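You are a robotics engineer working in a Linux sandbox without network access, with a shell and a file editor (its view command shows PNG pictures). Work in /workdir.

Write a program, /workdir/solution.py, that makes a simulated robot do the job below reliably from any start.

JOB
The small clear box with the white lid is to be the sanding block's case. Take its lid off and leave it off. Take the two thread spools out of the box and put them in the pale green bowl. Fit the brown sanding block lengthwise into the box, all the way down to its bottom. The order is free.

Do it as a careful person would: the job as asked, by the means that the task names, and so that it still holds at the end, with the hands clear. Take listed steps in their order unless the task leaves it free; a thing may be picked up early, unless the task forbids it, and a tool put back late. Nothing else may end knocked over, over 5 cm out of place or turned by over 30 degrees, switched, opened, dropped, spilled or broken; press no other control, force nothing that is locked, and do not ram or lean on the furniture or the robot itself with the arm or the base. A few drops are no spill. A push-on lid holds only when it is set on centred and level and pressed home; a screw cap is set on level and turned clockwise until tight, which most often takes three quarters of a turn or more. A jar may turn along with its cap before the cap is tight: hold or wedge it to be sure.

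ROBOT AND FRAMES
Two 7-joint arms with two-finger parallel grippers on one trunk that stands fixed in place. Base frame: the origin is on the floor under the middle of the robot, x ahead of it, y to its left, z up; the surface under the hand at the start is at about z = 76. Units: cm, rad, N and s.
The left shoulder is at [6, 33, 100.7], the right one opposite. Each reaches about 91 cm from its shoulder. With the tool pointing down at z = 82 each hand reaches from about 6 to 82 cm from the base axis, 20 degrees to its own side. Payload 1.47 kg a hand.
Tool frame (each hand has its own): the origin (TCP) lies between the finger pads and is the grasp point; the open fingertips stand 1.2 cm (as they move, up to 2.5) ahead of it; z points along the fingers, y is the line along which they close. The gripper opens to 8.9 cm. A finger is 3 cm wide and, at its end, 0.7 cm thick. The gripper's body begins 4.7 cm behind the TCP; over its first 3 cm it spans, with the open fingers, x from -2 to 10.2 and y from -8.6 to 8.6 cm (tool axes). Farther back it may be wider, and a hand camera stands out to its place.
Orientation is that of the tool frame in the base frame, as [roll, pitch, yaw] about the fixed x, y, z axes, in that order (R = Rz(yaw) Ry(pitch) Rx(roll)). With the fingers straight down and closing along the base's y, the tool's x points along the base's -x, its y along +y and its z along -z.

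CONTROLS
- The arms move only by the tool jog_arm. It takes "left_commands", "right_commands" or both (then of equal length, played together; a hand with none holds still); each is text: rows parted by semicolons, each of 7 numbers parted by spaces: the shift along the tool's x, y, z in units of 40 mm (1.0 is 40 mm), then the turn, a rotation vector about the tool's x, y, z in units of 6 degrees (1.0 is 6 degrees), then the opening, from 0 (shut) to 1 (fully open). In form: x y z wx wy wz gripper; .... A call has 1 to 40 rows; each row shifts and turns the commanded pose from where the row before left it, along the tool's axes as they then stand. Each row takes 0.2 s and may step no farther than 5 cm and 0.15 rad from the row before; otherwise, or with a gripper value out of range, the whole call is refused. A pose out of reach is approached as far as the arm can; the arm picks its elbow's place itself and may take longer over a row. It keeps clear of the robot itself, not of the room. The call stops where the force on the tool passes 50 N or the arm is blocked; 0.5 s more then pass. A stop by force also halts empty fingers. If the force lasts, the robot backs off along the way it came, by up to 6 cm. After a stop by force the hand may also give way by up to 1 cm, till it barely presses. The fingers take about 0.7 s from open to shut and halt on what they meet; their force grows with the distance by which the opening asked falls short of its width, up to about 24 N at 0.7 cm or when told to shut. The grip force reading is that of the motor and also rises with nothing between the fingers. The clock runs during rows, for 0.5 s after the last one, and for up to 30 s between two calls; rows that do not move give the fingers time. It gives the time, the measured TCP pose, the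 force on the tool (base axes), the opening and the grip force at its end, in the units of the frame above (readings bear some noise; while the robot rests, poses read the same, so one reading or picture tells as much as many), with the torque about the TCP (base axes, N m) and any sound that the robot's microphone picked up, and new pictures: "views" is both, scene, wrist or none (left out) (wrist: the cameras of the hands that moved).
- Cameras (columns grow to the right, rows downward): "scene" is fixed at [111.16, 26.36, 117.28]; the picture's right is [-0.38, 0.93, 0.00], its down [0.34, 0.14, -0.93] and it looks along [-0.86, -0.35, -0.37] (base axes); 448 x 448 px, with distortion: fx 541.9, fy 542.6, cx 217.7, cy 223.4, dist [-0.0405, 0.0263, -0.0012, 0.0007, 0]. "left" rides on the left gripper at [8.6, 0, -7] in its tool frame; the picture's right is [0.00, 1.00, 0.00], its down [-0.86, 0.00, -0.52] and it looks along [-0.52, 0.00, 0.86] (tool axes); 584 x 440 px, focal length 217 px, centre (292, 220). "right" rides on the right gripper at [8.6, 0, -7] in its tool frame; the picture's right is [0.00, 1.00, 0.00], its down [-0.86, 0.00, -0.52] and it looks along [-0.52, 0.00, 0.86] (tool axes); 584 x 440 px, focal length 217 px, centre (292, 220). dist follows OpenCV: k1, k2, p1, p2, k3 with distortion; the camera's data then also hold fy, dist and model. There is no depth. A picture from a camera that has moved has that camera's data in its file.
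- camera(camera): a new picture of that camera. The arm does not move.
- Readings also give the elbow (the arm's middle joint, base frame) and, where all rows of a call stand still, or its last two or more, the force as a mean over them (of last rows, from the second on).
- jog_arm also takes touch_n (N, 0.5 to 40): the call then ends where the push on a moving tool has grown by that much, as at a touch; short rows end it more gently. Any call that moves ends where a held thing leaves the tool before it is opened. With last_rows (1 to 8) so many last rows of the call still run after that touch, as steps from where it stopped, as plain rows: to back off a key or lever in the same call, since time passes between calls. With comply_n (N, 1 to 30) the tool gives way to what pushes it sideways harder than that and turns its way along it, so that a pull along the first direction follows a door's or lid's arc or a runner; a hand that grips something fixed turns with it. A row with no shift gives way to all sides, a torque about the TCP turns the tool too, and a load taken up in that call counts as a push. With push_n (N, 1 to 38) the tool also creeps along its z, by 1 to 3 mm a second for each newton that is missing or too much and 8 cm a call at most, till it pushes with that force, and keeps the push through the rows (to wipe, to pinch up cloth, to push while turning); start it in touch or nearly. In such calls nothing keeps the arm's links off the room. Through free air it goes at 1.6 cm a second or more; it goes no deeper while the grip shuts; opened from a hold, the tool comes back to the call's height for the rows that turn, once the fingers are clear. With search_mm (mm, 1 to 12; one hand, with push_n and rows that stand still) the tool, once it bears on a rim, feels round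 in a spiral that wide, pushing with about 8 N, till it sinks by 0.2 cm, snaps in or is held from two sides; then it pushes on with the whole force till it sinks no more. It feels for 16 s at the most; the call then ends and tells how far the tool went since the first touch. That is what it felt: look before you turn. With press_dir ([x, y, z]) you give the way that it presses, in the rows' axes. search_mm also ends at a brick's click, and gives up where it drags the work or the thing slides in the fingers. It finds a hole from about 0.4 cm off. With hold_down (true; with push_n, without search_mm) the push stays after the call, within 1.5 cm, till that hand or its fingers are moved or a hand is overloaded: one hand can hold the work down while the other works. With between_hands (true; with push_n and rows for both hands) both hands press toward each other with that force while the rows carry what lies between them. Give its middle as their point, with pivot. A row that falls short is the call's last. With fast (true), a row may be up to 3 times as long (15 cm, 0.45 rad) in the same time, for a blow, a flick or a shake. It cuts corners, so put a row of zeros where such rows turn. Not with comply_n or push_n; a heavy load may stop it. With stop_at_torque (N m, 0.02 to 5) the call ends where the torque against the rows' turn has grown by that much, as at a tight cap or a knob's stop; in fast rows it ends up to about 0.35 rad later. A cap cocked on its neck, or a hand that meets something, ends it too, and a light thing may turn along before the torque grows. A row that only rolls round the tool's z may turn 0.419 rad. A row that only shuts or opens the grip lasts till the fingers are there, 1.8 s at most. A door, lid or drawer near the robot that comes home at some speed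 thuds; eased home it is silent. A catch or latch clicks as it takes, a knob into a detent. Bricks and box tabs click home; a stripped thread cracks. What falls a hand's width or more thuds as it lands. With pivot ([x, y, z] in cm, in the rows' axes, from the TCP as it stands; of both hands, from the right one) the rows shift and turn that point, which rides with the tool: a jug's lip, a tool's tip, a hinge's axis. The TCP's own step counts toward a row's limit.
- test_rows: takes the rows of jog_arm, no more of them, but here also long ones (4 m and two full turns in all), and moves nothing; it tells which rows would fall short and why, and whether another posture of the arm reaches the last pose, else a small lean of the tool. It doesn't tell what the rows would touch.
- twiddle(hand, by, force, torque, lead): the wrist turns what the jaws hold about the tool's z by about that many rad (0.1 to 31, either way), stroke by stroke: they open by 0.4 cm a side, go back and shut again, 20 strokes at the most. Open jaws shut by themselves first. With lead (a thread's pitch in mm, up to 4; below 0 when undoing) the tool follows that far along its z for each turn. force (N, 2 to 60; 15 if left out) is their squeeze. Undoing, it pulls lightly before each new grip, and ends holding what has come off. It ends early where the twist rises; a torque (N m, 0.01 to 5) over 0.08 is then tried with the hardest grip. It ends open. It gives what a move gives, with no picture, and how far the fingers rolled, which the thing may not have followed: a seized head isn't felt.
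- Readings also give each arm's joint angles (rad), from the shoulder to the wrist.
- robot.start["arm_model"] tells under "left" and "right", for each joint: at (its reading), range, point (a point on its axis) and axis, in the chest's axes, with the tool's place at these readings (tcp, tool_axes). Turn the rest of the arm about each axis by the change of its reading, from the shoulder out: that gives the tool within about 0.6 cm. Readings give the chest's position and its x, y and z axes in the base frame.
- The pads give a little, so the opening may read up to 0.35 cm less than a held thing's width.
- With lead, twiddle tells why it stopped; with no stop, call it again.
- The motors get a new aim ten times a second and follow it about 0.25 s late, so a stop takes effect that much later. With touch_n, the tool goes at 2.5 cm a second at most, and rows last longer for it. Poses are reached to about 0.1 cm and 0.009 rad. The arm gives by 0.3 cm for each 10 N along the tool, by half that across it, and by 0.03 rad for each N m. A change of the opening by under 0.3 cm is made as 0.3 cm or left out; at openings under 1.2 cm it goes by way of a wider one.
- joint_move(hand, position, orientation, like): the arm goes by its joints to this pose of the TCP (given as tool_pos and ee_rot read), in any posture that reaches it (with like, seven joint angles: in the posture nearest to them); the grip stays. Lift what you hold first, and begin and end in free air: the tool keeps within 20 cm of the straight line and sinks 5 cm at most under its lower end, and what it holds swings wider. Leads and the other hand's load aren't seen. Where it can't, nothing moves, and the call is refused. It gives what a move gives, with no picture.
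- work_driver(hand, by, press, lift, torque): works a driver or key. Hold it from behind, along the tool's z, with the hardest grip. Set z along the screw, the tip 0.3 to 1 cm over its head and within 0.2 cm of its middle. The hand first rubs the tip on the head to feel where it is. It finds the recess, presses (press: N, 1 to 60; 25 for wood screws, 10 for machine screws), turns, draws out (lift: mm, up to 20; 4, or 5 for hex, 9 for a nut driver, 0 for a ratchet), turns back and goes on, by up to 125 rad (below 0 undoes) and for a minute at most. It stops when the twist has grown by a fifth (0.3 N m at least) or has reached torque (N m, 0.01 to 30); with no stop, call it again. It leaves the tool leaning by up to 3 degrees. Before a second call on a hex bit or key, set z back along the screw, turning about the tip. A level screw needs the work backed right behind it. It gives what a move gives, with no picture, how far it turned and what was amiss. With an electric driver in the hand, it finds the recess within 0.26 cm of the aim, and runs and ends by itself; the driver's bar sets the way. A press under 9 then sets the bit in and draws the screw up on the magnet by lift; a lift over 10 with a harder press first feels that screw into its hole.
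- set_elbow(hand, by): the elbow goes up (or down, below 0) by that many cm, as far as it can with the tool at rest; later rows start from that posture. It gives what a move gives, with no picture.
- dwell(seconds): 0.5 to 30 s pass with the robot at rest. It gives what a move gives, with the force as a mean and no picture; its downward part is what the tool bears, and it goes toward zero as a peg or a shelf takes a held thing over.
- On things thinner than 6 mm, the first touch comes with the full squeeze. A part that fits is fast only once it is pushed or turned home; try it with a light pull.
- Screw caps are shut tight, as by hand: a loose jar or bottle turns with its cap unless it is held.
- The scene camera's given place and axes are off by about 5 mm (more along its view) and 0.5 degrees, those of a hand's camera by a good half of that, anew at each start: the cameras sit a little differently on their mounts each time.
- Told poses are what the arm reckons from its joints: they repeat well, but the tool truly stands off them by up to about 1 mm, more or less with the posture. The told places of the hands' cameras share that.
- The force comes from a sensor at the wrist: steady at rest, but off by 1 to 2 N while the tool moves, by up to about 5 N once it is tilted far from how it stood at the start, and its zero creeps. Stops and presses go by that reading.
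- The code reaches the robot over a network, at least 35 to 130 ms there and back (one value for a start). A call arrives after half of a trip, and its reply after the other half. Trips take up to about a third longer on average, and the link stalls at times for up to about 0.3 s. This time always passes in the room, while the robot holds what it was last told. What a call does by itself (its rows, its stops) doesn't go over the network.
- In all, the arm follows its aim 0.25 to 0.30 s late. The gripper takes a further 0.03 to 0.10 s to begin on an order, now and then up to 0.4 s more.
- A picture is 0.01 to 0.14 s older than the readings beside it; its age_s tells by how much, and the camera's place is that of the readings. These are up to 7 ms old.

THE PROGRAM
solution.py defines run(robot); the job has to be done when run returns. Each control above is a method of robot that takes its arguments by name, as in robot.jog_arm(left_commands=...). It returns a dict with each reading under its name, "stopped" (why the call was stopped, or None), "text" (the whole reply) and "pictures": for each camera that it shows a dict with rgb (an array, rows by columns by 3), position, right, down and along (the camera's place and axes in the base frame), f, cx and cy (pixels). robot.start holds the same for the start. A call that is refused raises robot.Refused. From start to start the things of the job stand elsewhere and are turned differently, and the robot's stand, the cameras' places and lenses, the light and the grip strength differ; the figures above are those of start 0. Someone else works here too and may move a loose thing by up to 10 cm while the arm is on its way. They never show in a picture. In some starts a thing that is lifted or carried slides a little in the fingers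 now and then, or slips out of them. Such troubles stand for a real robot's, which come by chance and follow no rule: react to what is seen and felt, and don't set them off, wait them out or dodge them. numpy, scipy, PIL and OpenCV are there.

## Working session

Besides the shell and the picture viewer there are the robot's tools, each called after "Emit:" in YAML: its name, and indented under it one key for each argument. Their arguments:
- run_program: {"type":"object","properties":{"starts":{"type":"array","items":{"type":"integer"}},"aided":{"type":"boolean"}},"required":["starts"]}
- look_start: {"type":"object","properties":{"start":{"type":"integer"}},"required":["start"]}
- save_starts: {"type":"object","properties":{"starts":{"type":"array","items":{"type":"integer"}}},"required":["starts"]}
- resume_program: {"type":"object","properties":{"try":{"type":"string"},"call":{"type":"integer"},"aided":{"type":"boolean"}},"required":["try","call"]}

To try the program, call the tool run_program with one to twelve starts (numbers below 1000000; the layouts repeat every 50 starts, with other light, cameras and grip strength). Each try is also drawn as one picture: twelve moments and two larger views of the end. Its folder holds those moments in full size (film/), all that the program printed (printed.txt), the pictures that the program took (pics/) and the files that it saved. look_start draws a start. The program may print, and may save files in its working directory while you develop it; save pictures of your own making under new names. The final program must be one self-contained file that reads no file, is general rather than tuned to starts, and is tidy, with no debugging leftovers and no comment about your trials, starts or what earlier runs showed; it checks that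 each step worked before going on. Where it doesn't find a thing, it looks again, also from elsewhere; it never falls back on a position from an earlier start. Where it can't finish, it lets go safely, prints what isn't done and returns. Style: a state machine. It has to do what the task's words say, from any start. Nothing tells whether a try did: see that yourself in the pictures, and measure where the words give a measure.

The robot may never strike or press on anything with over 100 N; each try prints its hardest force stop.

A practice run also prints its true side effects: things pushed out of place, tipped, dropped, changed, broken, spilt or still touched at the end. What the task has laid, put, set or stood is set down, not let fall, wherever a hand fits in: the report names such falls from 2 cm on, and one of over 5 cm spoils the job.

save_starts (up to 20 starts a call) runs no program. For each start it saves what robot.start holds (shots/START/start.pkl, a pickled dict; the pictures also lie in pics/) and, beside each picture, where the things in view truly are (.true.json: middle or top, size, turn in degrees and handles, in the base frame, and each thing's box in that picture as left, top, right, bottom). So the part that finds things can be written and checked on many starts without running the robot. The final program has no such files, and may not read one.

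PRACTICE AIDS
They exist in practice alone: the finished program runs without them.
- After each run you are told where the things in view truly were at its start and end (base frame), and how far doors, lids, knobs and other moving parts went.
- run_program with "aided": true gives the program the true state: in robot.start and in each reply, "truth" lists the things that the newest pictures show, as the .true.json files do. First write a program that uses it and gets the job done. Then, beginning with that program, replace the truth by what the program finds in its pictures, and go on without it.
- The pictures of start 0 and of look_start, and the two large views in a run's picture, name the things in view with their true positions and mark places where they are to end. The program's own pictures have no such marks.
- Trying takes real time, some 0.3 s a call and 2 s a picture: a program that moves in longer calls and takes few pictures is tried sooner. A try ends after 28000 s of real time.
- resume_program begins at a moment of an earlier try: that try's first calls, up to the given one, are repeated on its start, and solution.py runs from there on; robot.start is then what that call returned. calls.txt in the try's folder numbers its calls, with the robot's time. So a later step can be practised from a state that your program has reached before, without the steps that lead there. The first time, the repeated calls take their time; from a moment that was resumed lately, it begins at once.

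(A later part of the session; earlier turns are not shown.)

```bash
cd /workdir && ls && cat p1_geom.py && cat p2_see.py
```

```text
c1.py
c2.py
c3.py
c4.py
clut.py
data.py
dev.py
dev_truth.py
ev.py
lay.py
lst.py
mont.py
old
p1_geom.py
p2_see.py
p2_stub.py
p3_arm.py
p4_plan.py
p5_job.py
pics
pm.py
runs
shots
solution.py
start0
tplan.py
v
"""Make the clear box the sanding block's case.

A state machine pulls the lid off the box and lays it aside, puts the two thread spools
in the bowl and fits the block into the box. Things are found by fitting their outlines
to the pictures of the hand cameras. Lengths are in cm, angles in degrees, forces in N.
"""
import math
from dataclasses import dataclass, replace
from enum import Enum, auto
from functools import cached_property, lru_cache
from itertools import product

import cv2
import numpy as np
from scipy.spatial.transform import Rotation

# The things. An outline is a rounded rectangle: half length, half width, corner radius.
TABLE = 76.0
BOTTOM = TABLE + 0.4
BOX_RIM = (8.1, 4.5, 2.9)
BOX_MOUTH = (6.95, 3.75, 2.3)
BOX_HEIGHT = 6.1
LID_RIM = (8.4, 4.9, 3.1)
LID_ON_BOX = TABLE + 6.8
LID_ON_TABLE = TABLE + 2.7
BOWL_RADIUS = 5.9
BOWL_FOOT = 3.3
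BOWL_HEIGHT = 5.1
BLOCK_HALF = np.array([5.5, 3.1, 1.5])
SPOOL_RADIUS = 1.4
SPOOL_HALF = 2.15
THREADS = ('yellow', 'green')

# The robot. A hand's frame has x toward its camera and z from the fingers to the wrist.
SIDES = {'left': 1, 'right': -1}
TOOL_AXES = np.diag([1.0, -1.0, -1.0])
WIDE_OPEN = 8.88
FINGER_HALF = 1.5
TRAVEL_HEIGHT = TABLE + 13.0


class Setback(Exception):
    """A step did not have the effect that it should have."""


# ---------------------------------------------------------------------------- geometry

def wrap(angle, period=360.0):
    return (angle + period / 2) % period - period / 2


@dataclass(frozen=True, eq=False)
class Pose:
    """A place with a turn about the vertical, a rise of the x axis and a sideways roll."""
    pos: np.ndarray
    yaw: float = 0.0
    lean: float = 0.0
    side: float = 0.0

    @staticmethod
    def at(x, y, z, yaw=0.0, lean=0.0, side=0.0):
        return Pose(np.array([x, y, z], float), yaw, lean, side)

    @staticmethod
    def of(pos, turn):
        yaw, side, pitch = Rotation.from_matrix(turn).as_euler('ZXY', degrees=True)
        return Pose(np.array(pos, float), yaw, -pitch, side)

    @cached_property
    def turn(self):
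        (cy, sy), (cs, ss), (cl, sl) = [(math.cos(a), math.sin(a)) for a in
                                        map(math.radians, (self.yaw, self.side, self.lean))]
        return (np.array([[cy, -sy, 0], [sy, cy, 0], [0, 0, 1]])
                @ np.array([[cl, 0, -sl], [-ss * sl, cs, -ss * cl], [cs * sl, ss, cs * cl]]))

    def world(self, points):
        return np.asarray(points) @ self.turn.T + self.pos

    def local(self, points):
        return (np.asarray(points) - self.pos) @ self.turn

    def __mul__(self, other):
        return Pose.of(self.world(other.pos), self.turn @ other.turn)

    def inverse(self):
        return Pose.of(self.local([0, 0, 0]), self.turn.T)

    def shifted(self, shift):
        return replace(self, pos=self.pos + shift)

    def raised(self, height):
        return self.shifted([0, 0, height])

    def at_height(self, z):
        return self.raised(z - self.pos[2])

    def apart(self, other):
        """Distance over the table."""
        return math.hypot(*(self.pos - other.pos)[:2])


def outline_distance(xy, outline):
    """Distance of points from an outline, negative inside it."""
    length, width, radius = outline
    q = np.abs(xy) - [length - radius, width - radius]
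    return np.linalg.norm(np.maximum(q, 0), axis=-1) + np.minimum(q.max(axis=-1), 0) - radius


def fingertip(gap):
    """How far the fingertips stand ahead of the grasp point."""
    return float(np.interp(gap, [0, 1.3, 2.7, 4.5, 6.2, 7.1, 8.0, WIDE_OPEN],
                           [2.45, 2.53, 2.51, 2.35, 2.06, 1.87, 1.58, 1.21]))


@lru_cache(maxsize=None)
def hand_points(gap):
    """Points on the fingers, the palm and the camera of a hand, in the hand's frame."""
    heights = np.arange(0, 8.1, 0.5)
    thickness = np.interp(heights, [0, 1.8, 3.8, 6, 8], [0.7, 1.3, 1.5, 3.3, 4.2])
    fingers = [(x, sign * (gap / 2 + part * t), h - fingertip(gap))
               for h, t in zip(heights, thickness)
               for x, sign, part in product((-FINGER_HALF, 0, FINGER_HALF), (-1, 1), (0, 0.5, 1))]
    palm = [*product((-2, 2), range(-4, 5, 2), [4.7]),
            *product((-4, 4), range(-6, 7, 2), (8, 11)),
            *product([-6], (-2, 0, 2), (11, 14, 17))]
    camera = [*product((7, 10.2), (-1.5, 1.5), [5.5])]
    return np.array(fingers + palm + camera)


def spare_reach(name, pose):
    """How much farther the arm could stretch at this pose of its hand."""
    offset = pose.pos - [6.0, 33.0 * SIDES[name], 100.7]
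    if abs(wrap(pose.yaw - math.degrees(math.atan2(offset[1], offset[0])))) > 135:
        return -math.inf
    wrist = offset @ pose.turn + [0, 0, 24.7]
    return 63.5 - math.hypot(math.hypot(wrist[0], wrist[1]) - 7.6, wrist[2])


def heading(name, pose):
    """Direction from an arm's shoulder to a pose."""
    return math.degrees(math.atan2(pose.pos[1] - 33.0 * SIDES[name], pose.pos[0] - 6.0))


# ------------------------------------------------------------------------------ vision

def ramp(values, zero, one):
    return np.clip((values - zero) / (one - zero), 0, 1)


def ring(outline, z):
    """Points round an outline at a height."""
    length, width, radius = outline
    angles = np.radians(np.arange(0, 360, 15) + 7.5)
    round_ = np.c_[np.cos(angles), np.sin(angles)]
    xy = np.sign(round_) * [length - radius, width - radius] + radius * round_ * 1.006
    return np.c_[xy, np.full(len(xy), z)]


def circle(radius, z):
    return ring((radius, radius, radius), z)


HULLS = {
    'box': np.r_[ring(BOX_RIM, BOX_HEIGHT - 0.1), ring(BOX_FOOT, 0.2)],
    'lid': np.r_[ring(LID_RIM, -0.15), ring(LID_RIM, -0.9)],
    'bowl': np.r_[circle(BOWL_RADIUS, BOWL_HEIGHT), circle(BOWL_FOOT, 0)],
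    'block': BLOCK_HALF * list(product((-1, 1), repeat=3)),
    'spool': np.r_[circle(SPOOL_RADIUS, -SPOOL_HALF), circle(SPOOL_RADIUS, SPOOL_HALF)],
    'fingertip': np.array(list(product((-1.45, 1.45), (-0.38, 0.38), (0, 2.2)))),
}
X, Y, Z, YAW, LEAN, SIDE = range(6)


class View:
    """A hand camera's picture. Its colours are log ratios to green, less those of the table."""

    def __init__(self, picture, hand, gap, camera_error, table_colour):
        self.hand = hand
        self.eye = np.asarray(picture['position']) + hand.turn @ camera_error
        self.axes = np.array([picture['right'], picture['down'], picture['along']])
        self.focal = picture['f']
        self.middle = np.array([picture['cx'], picture['cy']])
        logs = np.log(cv2.GaussianBlur(picture['rgb'].astype(np.float32), (0, 0), 1.0) + 2)
        self.light = logs[..., 1]
        self.hidden = np.zeros(self.light.shape, np.uint8)
        self.hide_hand(gap)
        colour = logs[..., ::2] - logs[..., 1:2]
        self.table_colour = self.commonest(colour) if table_colour is None else table_colour
        self.red, self.blue = cv2.split((colour - self.table_colour).astype(np.float32))

    def commonest(self, colour):
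        values = cv2.blur(colour, (5, 5))[self.hidden == 0]
        edges = np.arange(-0.4, 0.4, 0.004)
        counts = cv2.GaussianBlur(np.histogram2d(*values.T, bins=[edges, edges])[0], (0, 0), 1.5)
        peak = edges[list(np.unravel_index(counts.argmax(), counts.shape))] + 0.002
        return values[np.abs(values - peak).max(axis=1) < 0.015].mean(axis=0)

    def hide(self, points):
        """Leave a convex body's part of the picture out of all fits."""
        cv2.fillConvexPoly(self.hidden, cv2.convexHull(self.project(points).astype(np.int32)), 1)

    def hide_hand(self, gap):
        tip = -fingertip(gap)
        finger = [(-0.2, tip - 0.2), (1.1, tip - 0.2), (-0.2, tip + 5), (1.8, tip + 5)]
        links = [(-0.2, tip + 3.6), (2.2, tip + 3.6), (-0.2, 6), (7, 6)]
        for sign, part in product((-1, 1), (finger, links)):
            self.hide(self.hand.world([(x, sign * (gap / 2 + y), z)
                                       for y, z in part for x in (-1.75, 1.75)]))
        self.hide(self.hand.world(list(product((-3, 3), (-9, 9), (3.0, 6)))))

    def project(self, points):
        seen = (np.asarray(points) - self.eye) @ self.axes.T
        return self.middle + self.focal * seen[..., :2] / np.maximum(seen[..., 2:], 0.5)

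    def rays(self, pixels):
        flat = (np.asarray(pixels) - self.middle) / self.focal
        return flat @ self.axes[:2] + self.axes[2]

    def on_level(self, pixels, z):
        rays = self.rays(pixels)
        return self.eye + rays * (z - self.eye[2]) / np.minimum(rays[..., 2:], -0.05)

    def masked(self, image):
        return np.where(self.hidden, np.nan, image).astype(np.float32)

    def sample(self, image, points):
        return sample(image, self.project(points))

    def likeness(self, colour):
        """How much each pixel looks like a colour, from 0 to 1, and NaN where it is hidden."""
        red, blue = self.red, self.blue
        if colour == 'brown':
            image = ramp(blue, -0.12, -0.32) * ramp(red, 0.0, 0.08)
        elif colour == 'white':
            image = ramp(blue, -0.033, -0.058) * ramp(blue, -0.2, -0.14) * ramp(red, -0.085, -0.05)
        elif colour == 'pale green':
            image = ramp(red, -0.03, -0.085)
        elif colour == 'green':
            image = ramp(red, -0.15, -0.28)
        elif colour == 'not table':
            image = ramp(blue, -0.004, -0.03)
        else:
            image = ramp(blue, -0.008, -0.022) * ramp(blue, -0.068, -0.052)
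        return self.masked(image)

    @cached_property
    def clutter(self):
        tint = np.hypot(cv2.blur(self.red, (3, 3)), cv2.blur(self.blue, (3, 3))) / 0.04
        grain = np.abs(self.light - cv2.GaussianBlur(self.light, (0, 0), 2)) / 0.04
        return self.masked(cv2.dilate(np.maximum(tint, grain), np.ones((3, 3))))

    def is_bare(self, points):
        return bool((self.sample(self.clutter, points) < 1).all())


def sample(image, pixels):
    grid = np.asarray(pixels, np.float32)
    values = cv2.remap(image, grid.reshape(len(grid), -1, 2), None, cv2.INTER_LINEAR,
                       borderMode=cv2.BORDER_CONSTANT, borderValue=math.nan)
    return values.reshape(grid.shape[:-1])


def mean_seen(values, otherwise=0.0):
    seen = values[np.isfinite(values)]
    return float(seen.mean()) if len(seen) else otherwise


@dataclass(frozen=True)
class Match:
    pose: Pose
    shown: float   # share of the silhouette that is in sight
    edged: float   # share of that part which lies on an edge in the picture


def silhouette(view, hull, pose, count=96):
    """Points along a convex body's silhouette, in its own frame, with their outward normals."""
    pixels = view.project(pose.world(hull))
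    corners = cv2.convexHull(pixels.astype(np.float32), returnPoints=False).ravel()
    nexts = np.roll(corners, -1)
    sides = pixels[nexts] - pixels[corners]
    lengths = np.linalg.norm(sides, axis=1) + 1e-6
    along = (np.arange(count) + 0.5) / count * lengths.sum()
    side = np.searchsorted(np.cumsum(lengths), along)
    left = ((np.cumsum(lengths)[side] - along) / lengths[side])[:, None]
    normals = (sides[:, ::-1] * [1, -1] / lengths[:, None])[side]
    return hull[corners[side]] * left + hull[nexts[side]] * (1 - left), normals


def find_edges(image, pixels, normals, reach):
    """Where the image falls most along each normal: offsets, and falls or NaN if hidden."""
    steps = np.arange(-reach - 4, reach + 5)
    profile = sample(image, pixels[:, None] + normals[:, None] * steps[:, None])
    kernel = np.array([0.5, 1, 1, 0, -1, -1, -0.5]) / 2.5
    falls = np.lib.stride_tricks.sliding_window_view(profile, 7, axis=1) @ kernel
    hidden = np.isnan(falls[:, reach + 1])
    falls = np.nan_to_num(falls).clip(0)
    nearness = 1 - 0.3 * np.abs(steps[4:-4]) / reach
    best = (falls[:, 1:-1] * nearness).argmax(axis=1) + 1
    before, peak, after = (falls[np.arange(len(best)), best + k] for k in (-1, 0, 1))
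    fine = 0.5 * (after - before) / np.maximum(2 * peak - before - after, 1e-3)
    return best - reach - 1 + fine.clip(-1, 1), np.where(hidden, np.nan, peak)


def fit(view, hull, image, pose, free, reach=1.5, frame=None):
    """Move a body's free coordinates until its silhouette lies on the edges of the image."""
    def placed(values):
        return Pose.at(*values) if frame is None else frame * Pose.at(*values)

    values = np.array([*pose.pos, pose.yaw, pose.lean, pose.side])
    nudges = np.diag([0.1, 0.1, 0.1, 1, 1, 1])[list(free)]
    scale = view.focal / np.linalg.norm(placed(values).pos - view.eye)
    for span in (reach, reach, 0.6 * reach, 0.4 * reach, 0.3, 0.25):
        span = int(np.clip(span * scale, 2, 45))
        points, normals = silhouette(view, hull, placed(values))
        pixels = view.project(placed(values).world(points))
        offsets, falls = find_edges(image, pixels, normals, span)
        slopes = np.array([((view.project(placed(values + nudge).world(points)) - pixels)
                            * normals).sum(axis=1) for nudge in nudges])
        change = np.zeros(len(free))
        for softness in (1.0, 0.4, 0.25):
            misses = (offsets - change @ slopes) / max(1.0, softness * span)
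            weighted = slopes * np.nan_to_num(falls) ** 2 / (1 + misses ** 2) ** 2
            change = np.linalg.solve(weighted @ slopes.T + 0.02 * np.eye(len(free)),
                                     weighted @ offsets)
        values += change.clip(-25, 25) @ nudges
    points, normals = silhouette(view, hull, placed(values))
    _, falls = find_edges(image, view.project(placed(values).world(points)), normals,
                          max(1, round(0.15 * scale)))
    shown = np.isfinite(falls)
    return Match(Pose.at(*values), shown.mean(), mean_seen(ramp(falls, 0.15, 0.45)))


def filled(view, hull, image, pose):
    """The mean of an image over a body's silhouette."""
    pixels = view.project(pose.world(silhouette(view, hull, pose, 32)[0]))
    middle = pixels.mean(axis=0)
    return mean_seen(sample(image, middle + (pixels - middle) * np.c_[[0.4, 0.65, 0.85]][..., None]))


def search(view, image, outline, z, most=4):
    """Poses on a level where an outline is best filled by the image and stands out from it."""
    cell, corner = 0.5, np.array([28.0, -70.0])
    xy = np.stack(np.meshgrid(np.arange(140), np.arange(280), indexing='ij'), -1) * cell + corner
    level = np.nan_to_num(view.sample(image, np.dstack([xy, np.full(xy.shape[:2], z)])), nan=0.35)
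    span = np.arange(-22, 23) * cell
    around = np.stack(np.meshgrid(span, span, [0], indexing='ij'), -1)[:, :, 0]
    yaws = [0] if outline[0] == outline[2] else range(-90, 90, 15)
    scores = []
    for yaw in yaws:
        distance = outline_distance(Pose.at(0, 0, 0, yaw).local(around)[..., :2], outline)
        inside, border = distance < 0, (distance > 0) & (distance < 2)
        scores.append(cv2.filter2D(level, -1, inside / inside.sum() - border / border.sum()))
    score, turn = np.max(scores, axis=0), np.argmax(scores, axis=0)
    poses = []
    while len(poses) < most and score.max() > 0.2:
        cell_at = np.unravel_index(score.argmax(), score.shape)
        poses.append(Pose.at(*xy[cell_at], z, yaws[turn[cell_at]]))
        score[np.linalg.norm(xy - xy[cell_at], axis=2) < 5] = 0
    return poses


def best_match(matches, shown=0.3, edged=0.55):
    good = [match for match in matches if match.shown > shown and match.edged > edged]
    return max(good, key=lambda match: match.edged + 0.3 * match.shown).pose if good else None


def find_camera_error(view):
    """How far the camera is from its told place, in the hand's frame, by the open fingertips."""
    brightness = np.exp(view.light)
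    dark = ramp(brightness / cv2.dilate(brightness, np.ones((31, 31))), 0.85, 0.35)
    tips = np.array([(0, sign * (WIDE_OPEN / 2 + FINGER_Y), -fingertip(WIDE_OPEN))
                     for sign in (-1, 1)]) + FINGER_OFF
    rays = []
    for tip in tips:
        matches = [fit(view, HULLS['fingertip'], dark, Pose(tip + [x, y, 0]), (X, Y), 0.6, view.hand)
                   for x, y in product((-0.6, 0, 0.6), repeat=2)]
        pose = best_match(matches, edged=0.4)
        if pose is None:
            return None
        rays.append(pose.pos - view.hand.local(view.eye))
    across = [np.eye(3) - np.outer(ray, ray) / (ray @ ray) for ray in rays]
    eye = np.linalg.solve(sum(across), sum(a @ tip for a, tip in zip(across, tips)))
    error = eye - view.hand.local(view.eye)
    return error if np.linalg.norm(error) < 2 else None
FINGER_Y = 0.5; FINGER_OFF = np.zeros(3)
BOX_FOOT = (6.2, 3.4, 2.2)
```

```bash
cd /workdir && cat p3_arm.py p4_plan.py
```

```text
# ------------------------------------------------------------------------------- hands

class Link:
    """The robot, with its newest readings."""

    def __init__(self, robot):
        self.robot = robot
        self.readings = robot.start

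    def jog(self, **arguments):
        try:
            self.readings = self.robot.jog_arm(**arguments)
        except self.robot.Refused as refusal:
            raise Setback(f'a move was refused: {refusal}') from refusal
        return self.readings['stopped']


class Hand:
    """One arm with its gripper and its camera."""

    def __init__(self, link, name):
        self.link = link
        self.name = name
        self.opening = WIDE_OPEN
        self.held_width = None
        self.camera_error = np.zeros(3)
        self.home = Pose.at(40, 50 * SIDES[name], 104)

    def reading(self, what):
        return self.link.readings[f'{self.name}_{what}']

    @property
    def pose(self):
        """The hand's pose, its yaw counted the way that the wrist is wound."""
        turn = Rotation.from_euler('xyz', self.reading('ee_rot')).as_matrix() @ TOOL_AXES
        pose = Pose.of(self.reading('tool_pos'), turn)
        wound = SIDES[self.name] * math.degrees(self.reading('joint angles')[6])
        return replace(pose, yaw=wound + wrap(pose.yaw - wound))

    @property
    def gap(self):
        return self.reading('finger_gap')

    def rows(self, goal, step):
        start = self.pose
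        first = np.array([start.yaw, start.lean, start.side])
        swing = np.array([wrap(goal.yaw), goal.lean, goal.side]) - first
        shift = goal.pos - start.pos
        count = max(1, math.ceil(np.linalg.norm(shift) / step),
                    math.ceil(np.linalg.norm(swing) / 7.0))
        path = [Pose(start.pos + t * shift, *(first + t * swing))
                for t in np.linspace(0, 1, count + 1)]
        rows = []
        for a, b in zip(path, path[1:]):
            turn = Rotation.from_matrix(a.turn.T @ b.turn).as_rotvec(degrees=True)
            rows.append([*(TOOL_AXES @ a.local(b.pos) / 4), *(TOOL_AXES @ turn / 6)])
        return rows

    def jog(self, rows, **options):
        grip = min(1.0, self.opening / WIDE_OPEN)
        text = '; '.join(' '.join(f'{value:.5f}' for value in (*row, grip)) for row in rows)
        stopped = self.link.jog(**{f'{self.name}_commands': text}, **options)
        if self.held_width is not None and self.gap < 0.4 * self.held_width:
            self.held_width = None
            raise Setback(f'the {self.name} hand lost what it held')
        return stopped

    def go(self, goal, step=3.5, touch=None):
        """Move in a straight line, step cm a row. Tell whether a touch ended the move."""
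        options = {} if touch is None else {'touch_n': touch}
        for _ in range(4):
            rows = self.rows(goal, step)
            stopped = self.jog(rows[:40], **options)
            if stopped and 'left the tool' not in stopped:
                if touch is None:
                    raise Setback(f'the {self.name} hand met something')
                return True
            if not stopped and len(rows) <= 40:
                break
        if np.linalg.norm(self.pose.pos - goal.pos) > 1.0:
            raise Setback(f'the {self.name} hand fell short of its goal')
        return False

    def travel(self, goal, height=TRAVEL_HEIGHT):
        """Go to a pose over the top of the things on the table."""
        if self.pose.apart(goal) < 2 and abs(self.pose.yaw - goal.yaw) < 15:
            self.go(goal)
            return
        if self.pose.pos[2] < height - 0.5:
            self.go(self.pose.at_height(height), step=2)
        self.go(goal.at_height(max(height, goal.pos[2])))
        if goal.pos[2] < height:
            self.go(goal, step=2)

    def lower(self, goal, beyond=1.0, touch=3.0):
        """Sink until a touch. Give the height over the goal there, or None for no touch."""
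        above = goal.raised(1.2)
        touched = self.pose.pos[2] > above.pos[2] and self.go(above, step=0.5, touch=touch + 1)
        if touched or self.go(goal.raised(-beyond), step=0.15, touch=touch):
            return self.pose.pos[2] - goal.pos[2]
        return None

    def open(self, gap=WIDE_OPEN):
        self.held_width = None
        if gap != self.opening:
            self.opening = gap
            self.jog([[0] * 6] * 3)

    def grip(self, least, most):
        """Shut the fingers on something between two widths."""
        self.open(0.0)
        if not least <= self.gap <= most:
            raise Setback(f'the {self.name} fingers stopped at {self.gap:.1f} cm')
        self.held_width = self.gap

    def release(self, margin=1.0):
        self.open(min(WIDE_OPEN, self.gap + margin))

    def look(self):
        picture = self.link.robot.camera(camera=self.name)['pictures'][self.name]
        return View(picture, self.pose, self.gap, self.camera_error)


# ---------------------------------------------------------------------------- planning

@dataclass(frozen=True)
class Grasp:
    hand: str
    pose: Pose
    width: float
    opening: float
    direct: bool  # whether the same hand can take the thing on to its goal
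    cost: float


def clearance(things, points, but=None):
    """Least distance of the points from the known things, negative inside of them."""
    least = math.inf
    for name, pose in things.items():
        if name == but:
            continue
        local = pose.local(points)
        xy, z = local[:, :2], local[:, 2]
        if name == 'box':
            depth = BOX_HEIGHT - z
            gaps = [outline_distance(xy, BOX_RIM) + 0.15 * np.maximum(depth - 0.5, 0),
                    -outline_distance(xy, BOX_MOUTH) - 0.08 * np.maximum(depth, 0), -depth]
        elif name == 'bowl':
            wall = np.interp(z, [0, BOWL_HEIGHT], [BOWL_FOOT, BOWL_RADIUS])
            gaps = [np.abs(np.hypot(*xy.T) - wall) - 0.2, z - BOWL_HEIGHT]
        elif name == 'lid':
            gaps = [outline_distance(xy, LID_RIM), z]
        elif name == 'block':
            gaps = (np.abs(local) - BLOCK_HALF).T
        else:
            gaps = [np.hypot(*xy.T) - SPOOL_RADIUS, np.abs(z) - SPOOL_HALF]
        least = min(least, np.max(gaps, axis=0).min())
    return least


def tips_at(tips, width):
    """The hand's pose that has the fingertips, this far apart, at the given pose."""
    return tips.shifted(tips.turn[:, 2] * fingertip(width))


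def strain(name, pose):
    """A cost that grows as the arm nears the end of its reach."""
    spare = spare_reach(name, pose)
    return math.inf if spare < 0 else 0.5 * max(0.0, 3 - spare)


def easiest(names, poses):
    """The hand and the pose that are reached best, with a liking for the earlier ones."""
    options = list(product(names, poses))
    costs = [strain(*option) + 0.2 * rank for rank, option in enumerate(options)]
    return options[int(np.argmin(costs))] if min(costs) < math.inf else None


def best_grasp(things, name, options, onward):
    """Choose among options (pose, width, opening, cost); onward tells the cost of going on."""
    grasps = []
    for pose, width, opening, cost in options:
        pose = replace(pose, yaw=wrap(pose.yaw))
        hands = [hand for hand in SIDES if strain(hand, pose) < math.inf]
        if not hands:
            continue
        room = clearance(things, pose.world(hand_points(opening)), but=name)
        cost += 4 * max(0.0, 1 - room) + 25 * max(0.0, -room) + (pose.yaw / 90) ** 2
        for hand in hands if room > -0.8 else []:
            further = onward(hand, pose)
            total = cost + strain(hand, pose) + min(further, 15)
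            grasps.append(Grasp(hand, pose, width, opening, further < math.inf, total))
    if not grasps:
        raise Setback(f'no hand can get at the {label(name)}')
    return min(grasps, key=lambda grasp: grasp.cost)


def label(name):
    return f'{name} spool' if name in THREADS else name


def spool_grasp(things, name):
    spool = things[name]
    options = []
    if spool.lean == 0:
        for turn, lean in product(range(-90, 90, 15), (0, 10, 20)):
            tips = Pose(spool.pos, things['box'].yaw + turn, lean)
            options.append((tips_at(tips, 2 * SPOOL_RADIUS), 2 * SPOOL_RADIUS, 4.1, lean / 20))
    else:
        for turn, lean, play in product(range(0, 360, 90), (0, -15, 15, 30), (1.6, 0.8)):
            width = 2 * (SPOOL_HALF if turn % 180 else SPOOL_RADIUS)
            dip = FINGER_HALF * abs(math.sin(math.radians(lean)))
            tips = Pose(spool.pos, spool.yaw + turn, lean).raised(0.35 + dip - SPOOL_RADIUS)
            cost = abs(lean) / 15 + 0.5 * width - 3 * play
            options.append((tips_at(tips, width), width, width + play, cost))

    def onward(hand, pose):
        goal = bowl_pose(hand, things['bowl'].pos, pose.inverse() * spool, pose.lean)
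        return math.inf if goal is None else strain(hand, goal) + (goal.lean - pose.lean) / 10

    return best_grasp(things, name, options, onward)


def spool_depth(spool):
    """How far a spool's lowest point is under its middle."""
    upright = min(1.0, abs(spool.turn[2, 2]))
    return SPOOL_HALF * upright + SPOOL_RADIUS * math.sqrt(1 - upright ** 2)


def bowl_pose(hand, spot, held, lean):
    """The hand's pose that stands a held spool on a spot of the bowl's bottom, or None."""
    poses = []
    for more in (0, 8, 16):
        pose = Pose.at(0, 0, 0, heading(hand, Pose(spot)), lean + more)
        spool = pose * held
        poses.append(pose.shifted([*spot[:2], BOTTOM + spool_depth(spool)] - spool.pos))
    choice = easiest([hand], poses)
    return choice and choice[1]


def block_grasp(things, name):
    block = things[name]
    width = 2 * BLOCK_HALF[1]
    options = []
    for turn, along, lean, side, opening in product((0, 180), (-3.7, 0, 3.7), (-15, 0, 15, 30, 45),
                                                    (0, -10, 10, -20, 20), (7.8, 7.1)):
        dip = (FINGER_HALF * abs(math.sin(math.radians(lean)))
               + opening / 2 * abs(math.sin(math.radians(side))))
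        height = max(1.1, 0.45 + dip)
        if height < 2.1:
            tips = Pose.at(0, 0, 0, turn) * Pose.at(along, 0, height - BLOCK_HALF[2], 0, lean, side)
            cost = abs(side) / 3 + (lean / 45) ** 2 - 2 * opening
            options.append((block * tips_at(tips, width), width, opening, cost))

    def onward(hand, pose):
        held = held_block(pose, block)
        if abs(held.side) > 5 or abs(held.local([0, 0, -fingertip(width)])[0]) < 2:
            return math.inf
        fit = plan_fit(things['box'], held)
        return strain(hand, fit.hand) + 2 * fit.short + (fit.hand.lean / 30) ** 2

    return best_grasp(things, name, options, onward)


def held_block(hand, block):
    """The block's pose in a hand's frame, its x axis toward the camera's side."""
    held = hand.inverse() * block
    return held if abs(held.yaw) < 90 else held * Pose.at(0, 0, 0, 180)


@dataclass(frozen=True)
class Fit:
    hand: Pose    # where the hand lets go
    way: int      # toward which end of the box the block slopes down
    short: float  # how far the block's low end then is over the bottom
    spare: float  # how much deeper the fingers may go before they wedge in the box


def plan_fit(box, held):
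    """Slope the block so that its free end is on the bottom and the fingers over the rim."""
    reach = fingertip(2 * BLOCK_HALF[1])
    tips = held.local([[-FINGER_HALF, 0, -reach], [FINGER_HALF, 0, -reach]])
    way = -1 if tips[:, 0].mean() > 0 else 1
    corner = BLOCK_HALF * [way, 0, -1]
    for slope in range(24, 37):
        block = Pose.at(0, 0, 0, box.yaw, -way * slope)
        foot = 5.7 - 2 * BLOCK_HALF[2] * math.sin(math.radians(slope))
        block = block.shifted(box.world([way * foot, 0, BOTTOM - TABLE]) - block.world(corner))
        spare = block.world(tips)[:, 2].min() - (TABLE + BOX_HEIGHT)
        if spare > 0.25:
            break
    short = max(0.0, -spare)
    return Fit((block * held.inverse()).raised(short), way, short, spare + short)


def free_spot(things, name, overview, half, wish, hands):
    """The place nearest to a wish where the table is bare for a thing and the hands reach."""
    patch = np.array(list(product(*(np.linspace(-h, h, int(2 * h) + 1) for h in half), [0])))
    spots = [Pose.at(x, y, TABLE) for x, y in product(range(36, 74, 2), range(-56, 44, 2))]
    for spot in sorted(spots, key=wish.apart):
        points = spot.world(patch)
        if (all(spare_reach(hand, spot.raised(5)) > 1 for hand in hands)
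                and overview.is_bare(points)
                and min(clearance(things, points + [0, 0, z], but=name) for z in (1, 4.8)) > 1):
            return spot
    raise Setback(f'there is no free place for the {label(name)}')
```

```bash
cd /workdir && cat p5_job.py
```

```text
# ----------------------------------------------------------------------- state machine

class State(Enum):
    PREPARE = auto()
    SURVEY = auto()
    CALIBRATE = auto()
    CHECK_LID = auto()
    HOLD_BOX = auto()
    PULL_LID = auto()
    PARK_LID = auto()
    CHECK_SPOOLS = auto()
    PICK_SPOOL = auto()
    PUT_SPOOL = auto()
    CHECK_BLOCK = auto()
    PICK_BLOCK = auto()
    FIT_BLOCK = auto()
    SEAT_BLOCK = auto()
    SET_ASIDE = auto()
    RECOVER = auto()
    DONE = auto()


class Job:
    """Each state is the method of its name: it does one step and gives the next state."""
    MOST_SETBACKS = 14
    MOST_STEPS = 150
    GOALS = {State.CHECK_LID: 'the lid off the box',
             State.CHECK_SPOOLS: 'both spools in the bowl',
             State.CHECK_BLOCK: 'the block down in the box'}

    def __init__(self, robot):
        link = Link(robot)
        self.hands = {name: Hand(link, name) for name in SIDES}
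        self.hand = self.hands['left']  # the hand at work
        self.things = {}                # the newest pose of each thing that has been seen
        self.overview = None            # the newest view of the whole table
        self.target = None              # name of the thing in work
        self.grasp = None
        self.held = None                # pose of the held thing in the hand's frame
        self.low_end = 1
        self.calibrated = False
        self.seated = False
        self.open_goals = set(self.GOALS)

    def run(self):
        state, setbacks = State.PREPARE, 0
        for _ in range(self.MOST_STEPS):
            try:
                state = self.step(state)
            except Setback as setback:
                print(f'{state.name}: {setback}')
                state, setbacks = State.RECOVER, setbacks + 1
            if state is State.DONE or setbacks > self.MOST_SETBACKS:
                break
        self.finish()

    def step(self, state):
        return getattr(self, state.name.lower())()

    def finish(self):
        for hand in self.hands_in_order():
            try:
                self.let_go(hand)
                hand.travel(hand.home)
            except Setback as setback:
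                print(f'While clearing the hands: {setback}')
        left = [text for goal, text in self.GOALS.items() if goal in self.open_goals]
        print('Not done: ' + '; '.join(left) if left else 'Done: ' + '; '.join(self.GOALS.values()))

    # Helpers of the states.

    def hands_in_order(self):
        """The hands, the higher one first."""
        return sorted(self.hands.values(), key=lambda hand: -hand.pose.pos[2])

    def use(self, name):
        """Put a hand to work, with the other one out of its way."""
        for hand in self.hands.values():
            if hand.name != name and hand.pose.apart(hand.home) > 2:
                hand.travel(hand.home)
        self.hand = self.hands[name]
        return self.hand

    def let_go(self, hand):
        """Set down what a hand holds and bring the hand up into free air."""
        level = hand.pose.lean > 60
        if hand.held_width is not None and not level:
            hand.go(hand.pose.at_height(TABLE + 2), step=0.3, touch=3)
        if hand.opening == 0:
            hand.release()
        if level and hand.pose.pos[2] < TABLE + 8:
            hand.go(hand.pose.shifted(Pose.at(0, 0, 0, hand.pose.yaw).world([-6, 0, 1])), step=1)
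        if hand.pose.pos[2] < TRAVEL_HEIGHT:
            hand.go(hand.pose.at_height(TRAVEL_HEIGHT), step=1.5)

    def view_of(self, place, aside=0.0, height=20.0):
        """Look down on a place with the hand at work, or else with the other one."""
        names = sorted(SIDES, key=lambda name: name != self.hand.name)
        for back, name in product((11, 17, 23), names):
            pose = Pose.at(place.pos[0] - back, place.pos[1] + aside, TABLE + height, lean=22)
            if spare_reach(name, pose) > 1:
                hand = self.use(name)
                hand.travel(pose)
                return hand.look()
        raise Setback('a place is too far away to look at')

    def find(self, name):
        """Find a thing near its last place, looking from several sides. Give that view."""
        for aside, height in ((0, 20), (7, 26), (-7, 26)):
            view = self.view_of(self.things[name], aside, height)
            if self.update(name, view):
                return view
        raise Setback(f'the {label(name)} is not where it was')

    def update(self, name, view):
        """Note where a view shows a thing. Tell whether it does."""
        seen = locate(view, name, self.things)
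        if seen is not None:
            self.things[name] = seen
        return seen is not None

    def confirm(self, name, view):
        """Note where a view shows a thing that it must show. Tell whether the thing stayed."""
        before = self.things[name]
        if not self.update(name, view):
            raise Setback(f'the {label(name)} is not where it was')
        now = self.things[name]
        return (now.apart(before) < 1.0 and abs(wrap(now.yaw - before.yaw, 180)) < 8
                and abs(now.lean - before.lean) < 45)

    def in_bowl(self, name):
        return name in self.things and self.things[name].apart(self.things['bowl']) < 4.4

    def pick(self, plan):
        """Take the target, following it if it moves while the hand comes near."""
        name = self.target
        for _ in range(5):
            grasp = plan(self.things, name)
            on_thing = self.things[name].inverse() * grasp.pose
            hand = self.use(grasp.hand)
            hand.opening = grasp.opening
            hover = max(TABLE + 10.5, grasp.pose.pos[2] + 4)
            hand.travel(grasp.pose.at_height(hover))
            if not self.confirm(name, hand.look()):
                continue
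            goal = self.things[name] * on_thing
            hand.go(goal.at_height(hover))
            touched = hand.go(goal, step=0.5, touch=4) and hand.pose.pos[2] > goal.pos[2] + 0.6
            if self.confirm(name, hand.look()) and not touched:
                hand.grip(grasp.width - 0.6, grasp.width + 0.7)
                self.grasp = replace(grasp, pose=hand.pose)
                self.held = hand.pose.inverse() * self.things[name]
                return
            hand.go(hand.pose.at_height(hover), step=1.5)
        raise Setback(f'the hand does not get round the {label(name)}')

    # The states.

    def prepare(self):
        """Turn the cameras outward, away from the robot."""
        for hand in self.hands.values():
            hand.go(hand.home)
        return State.SURVEY

    def survey(self):
        """Find the box, the bowl and the block from high up."""
        missing = {'box', 'bowl', 'block'}
        for name, x, y in (('left', 41, 6), ('left', 52, 18), ('right', 46, -12), ('left', 32, 25)):
            hand = self.use(name)
            hand.opening = WIDE_OPEN
            hand.travel(Pose.at(x, y, TABLE + 34, lean=30))
            view = hand.look()
            if len(missing) == 3:
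                self.overview = view
            lid = find_lid(view, LID_ON_BOX) if 'box' in missing else None
            if lid is not None:
                self.things['box'] = lid.at_height(TABLE)
                missing.remove('box')
            missing -= {thing for thing in sorted(missing, reverse=True) if self.update(thing, view)}
            if not missing:
                return State.CHECK_LID if self.calibrated else State.CALIBRATE
        raise Setback('not found: ' + ', '.join(sorted(missing)))

    def calibrate(self):
        """Learn how each camera sits on its mount from the open fingers against the table."""
        for hand in self.hands.values():
            x = self.things['box'].pos[0] - 3
            hand.travel(Pose.at(x, 38 * SIDES[hand.name], TABLE + 16, lean=28))
            hand.camera_error = find_camera_error(hand.look())
        self.calibrated = True
        return State.CHECK_LID

    def check_lid(self):
        self.open_goals.add(State.CHECK_LID)
        view = self.view_of(self.things['box'])
        lid = find_lid(view, LID_ON_BOX, near=self.things['box'])
        if lid is not None:
            self.things['box'] = lid.at_height(TABLE)
            return State.HOLD_BOX
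        if not self.update('box', view):
            view = self.find('box')
        for name in ('lid', *THREADS):
            if not self.in_bowl(name):
                self.update(name, view)
        self.open_goals.remove(State.CHECK_LID)
        return State.CHECK_SPOOLS

    def hold_box(self):
        """The left hand takes the box's near end under the lid, while the right one watches."""
        left, right = self.hands['left'], self.use('right')
        hold = Pose.at(-5.9, 0, 2.6, lean=68)

        def watch():
            lid = find_lid(right.look(), LID_ON_BOX, near=self.things['box'])
            if lid is None:
                raise Setback('the box is not where it was')
            moved = lid.apart(self.things['box'])
            self.things['lid'], self.things['box'] = lid, lid.at_height(TABLE)
            return moved

        right.travel(self.things['box'] * Pose.at(-2.5, -4.2, 22))
        watch()
        left.opening = WIDE_OPEN
        for _ in range(4):
            left.travel(self.things['box'] * hold.shifted([-7, 0, 7]))
            if watch() < 1:
                left.go(self.things['box'] * hold.shifted([-5.5, 0, 0.6]), step=0.5, touch=5)
                if watch() < 1:
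                    break
        else:
            raise Setback('the box does not stay in its place')
        left.go(self.things['box'] * hold.shifted([-4, 0, 0]), step=0.5, touch=4)
        left.go(self.things['box'] * hold, step=0.5, touch=4)
        left.grip(7.2, 8.4)
        watch()
        if (self.things['box'] * hold).apart(left.pose) > 1.5:
            raise Setback('the box is not well between the fingers')
        return State.PULL_LID

    def pull_lid(self):
        """Pinch the raised rim of the lid and pull the lid up off the held box."""
        left, right = self.hands['left'], self.hands['right']
        right.opening = 3.0
        pinch = tips_at(self.things['lid'] * Pose.at(-2.5, 0.7 - LID_RIM[1], -0.35), right.opening)
        right.go(pinch.raised(2.5), step=2)
        height = right.lower(pinch)
        if height is None or height > 1.2:
            raise Setback('the fingers do not come down on the lid')
        right.grip(0.7, 1.8)
        box_width = left.gap
        right.go(right.pose.raised(1.5), step=0.15)
        right.go(right.pose.raised(2), step=0.7)
        if abs(left.gap - box_width) > 0.4:
            raise Setback('the box came up with its lid')
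        return State.PARK_LID

    def park_lid(self):
        left, right = self.hands['left'], self.hands['right']
        lid = self.things['lid']
        wish = self.things['box'].shifted([0, -19, 0])
        spot = free_spot(self.things, 'lid', self.overview, (10, 7), wish, ['right'])
        shift = spot.at_height(LID_ON_TABLE).pos - lid.pos
        goal = right.pose.shifted(shift).raised(-3.5)
        right.go(goal.at_height(right.pose.pos[2]), step=2.5)
        if right.lower(goal, beyond=1.5) is None:
            raise Setback('the lid does not meet the table')
        self.things['lid'] = lid.shifted(shift)
        right.release(1.6)
        self.let_go(right)
        self.let_go(left)
        self.use('left')
        return State.CHECK_LID

    def check_spools(self):
        self.open_goals.add(State.CHECK_SPOOLS)
        view = self.find('bowl')
        for name in THREADS:
            if not self.update(name, view) and self.in_bowl(name):
                del self.things[name]
        bowl, box = self.things['bowl'], self.things['box']
        places = [(bowl, 8), (box, 0), (bowl, -8), (box, 12), (box, -12),
                  *((Pose.at(x, y, TABLE), 0) for y in (15, 45, -15, -45) for x in (45, 72))]
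        for place, aside in places:
            lost = [name for name in THREADS if name not in self.things]
            if lost:
                view = self.view_of(place, aside)
                for name in lost:
                    self.update(name, view)
        out = [name for name in THREADS if name in self.things and not self.in_bowl(name)]
        if out:
            self.target = out[0]
            return State.PICK_SPOOL
        if all(self.in_bowl(name) for name in THREADS):
            self.open_goals.remove(State.CHECK_SPOOLS)
        return State.CHECK_BLOCK

    def pick_spool(self):
        self.pick(spool_grasp)
        spool = self.things.pop(self.target)
        rise = TABLE + BOX_HEIGHT + 1.5 + spool_depth(spool) - spool.pos[2]
        self.hand.go(self.hand.pose.raised(rise), step=1.5)
        return State.PUT_SPOOL if self.grasp.direct else State.SET_ASIDE

    def put_spool(self):
        hand = self.hand
        height = hand.pose.pos[2]
        other = THREADS[1 - THREADS.index(self.target)]

        def goal():
            bowl = self.things['bowl']
            ahead = Pose(bowl.pos, heading(hand.name, bowl))
            spots = [ahead.world([along, 0, 0]) for along in (-1.7, 1.7)]
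            if self.in_bowl(other):
                spots.sort(key=lambda spot: -Pose(spot).apart(self.things[other]))
            return bowl_pose(hand.name, spots[0], self.held, self.grasp.pose.lean)

        for _ in range(4):
            if goal() is None:
                break
            hand.go(goal().at_height(height))
            view = hand.look()
            before = self.things['bowl']
            if not self.update('bowl', view):
                self.find('bowl')
            if self.things['bowl'].apart(before) > 1.5 or goal() is None:
                continue
            self.update(other, view)
            aim = goal()
            hand.go(aim.at_height(height))
            hand.lower(aim, beyond=1.2)
            self.things[self.target] = hand.pose * self.held
            if self.update('bowl', hand.look()) and self.in_bowl(self.target):
                hand.release(0.9)
                self.let_go(hand)
                return State.CHECK_SPOOLS
            del self.things[self.target]
            hand.go(hand.pose.at_height(height), step=1.5)
        return State.SET_ASIDE

    def check_block(self):
        self.open_goals.add(State.CHECK_BLOCK)
        view = self.find('block')
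        block = self.things['block']
        if block.apart(self.things['box']) < 12 and not self.update('box', view):
            self.find('box')
        inside = self.things['box'].inverse() * block
        if (abs(inside.pos[0]) > 3 or abs(inside.pos[1]) > 1.5
                or abs(wrap(inside.yaw, 180)) > 12):
            self.target, self.seated = 'block', False
            return State.PICK_BLOCK
        if not self.seated:
            return State.SEAT_BLOCK
        self.open_goals.remove(State.CHECK_BLOCK)
        return State.DONE

    def pick_block(self):
        self.pick(block_grasp)
        block = self.things['block']
        self.held = held_block(self.hand.pose, block)
        rise = TABLE + BOX_HEIGHT + 1.5 + BLOCK_HALF[2] - block.pos[2]
        self.hand.go(self.hand.pose.raised(max(2.0, rise)), step=1.5)
        return State.FIT_BLOCK if self.grasp.direct else State.SET_ASIDE

    def fit_block(self):
        """Lower the block's free end to the bottom of the box and let the other end follow."""
        hand = self.hand

        def look():
            view = hand.look()
            seen = find_held_block(view, hand.pose, self.held)
            if seen is not None:
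                self.held = seen
            before = self.things['box']
            return (self.update('box', view) and seen is not None
                    and self.things['box'].apart(before) < 1)

        def hover(fit, aside=0.0):
            shift = self.things['box'].turn @ [-0.5 * fit.way, aside, 0]
            return fit.hand.shifted(shift).raised(BOX_HEIGHT + 1 - fit.short)

        for _ in range(4):
            aside = math.copysign(9, self.things['box'].local(hand.pose.pos)[1])
            for offset in (aside, 0.0):
                fit = plan_fit(self.things['box'], self.held)
                if fit.short > 2.5 or spare_reach(hand.name, fit.hand) < -1:
                    return State.SET_ASIDE
                hand.go(hover(fit, offset))
                steady = look()
            if not steady:
                continue
            fit = plan_fit(self.things['box'], self.held)
            above = hover(fit)
            hand.go(above)
            if hand.go(above.at_height(fit.hand.pos[2] + 0.8), step=0.4, touch=4):
                hand.go(above, step=1)
                continue
            hand.go(fit.hand.raised(0.8), step=0.3, touch=4)
            hand.lower(fit.hand, beyond=fit.spare)
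            self.things['block'], self.low_end = hand.pose * self.held, fit.way
            hand.release()
            self.let_go(hand)
            return State.CHECK_BLOCK
        return State.SET_ASIDE

    def seat_block(self):
        """Press both ends of the block down, and feel by their heights that it is on the bottom."""
        box = self.things['box']
        tops = {}
        for end, force in ((self.low_end, 8), (-self.low_end, 18), (self.low_end, 8)):
            spot = box.world([3.2 * end, 0, BOTTOM - TABLE + 2 * BLOCK_HALF[2]])
            poses = [tips_at(Pose(spot, box.yaw, lean), 0) for lean in (0, 15, 30)]
            choice = easiest(sorted(SIDES, key=lambda name: name != self.hand.name), poses)
            if choice is None:
                raise Setback('no hand reaches into the box')
            hand, pose = self.use(choice[0]), choice[1]
            hand.open(0.0)
            hand.travel(pose.raised(6.5), height=pose.pos[2] + 6.5)
            hand.go(pose.raised(2), step=0.4, touch=4)
            if not hand.go(pose.raised(-1.2), step=0.12, touch=force):
                raise Setback('the fingers do not feel the block in the box')
            tips = hand.pose.world([[x, 0, -fingertip(0)] for x in (-FINGER_HALF, FINGER_HALF)])
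            tops[end] = box.local(tips)
            hand.go(pose.raised(6.5), step=1.5)
        note('TOPS', tops)
        self.seated = True
        return State.CHECK_LID

    def set_aside(self):
        """Set the held thing down where both hands can take it anew."""
        hand, name = self.hand, self.target
        half = (7.5, 6.5) if name == 'block' else (4, 4)
        spot = free_spot(self.things, name, self.overview, half, hand.pose, SIDES)
        carry = replace(self.grasp.pose, yaw=0.0)
        goal = carry.shifted((spot.pos - (carry * self.held).pos) * [1, 1, 0])
        thing = goal * self.held
        depth = BLOCK_HALF[2] if name == 'block' else spool_depth(thing)
        goal = goal.raised(TABLE + depth - thing.pos[2])
        hand.go(goal.raised(BOX_HEIGHT + 1.5))
        if hand.lower(goal, beyond=1.5) is None:
            raise Setback(f'the {label(name)} does not meet the table')
        self.things[name] = hand.pose * self.held
        hand.release(1.3)
        self.let_go(hand)
        self.find(name)
        return State.CHECK_BLOCK if name == 'block' else State.CHECK_SPOOLS

    def recover(self):
        for hand in self.hands_in_order():
            self.let_go(hand)
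        return State.SURVEY


def run(robot):
    Job(robot).run()
```

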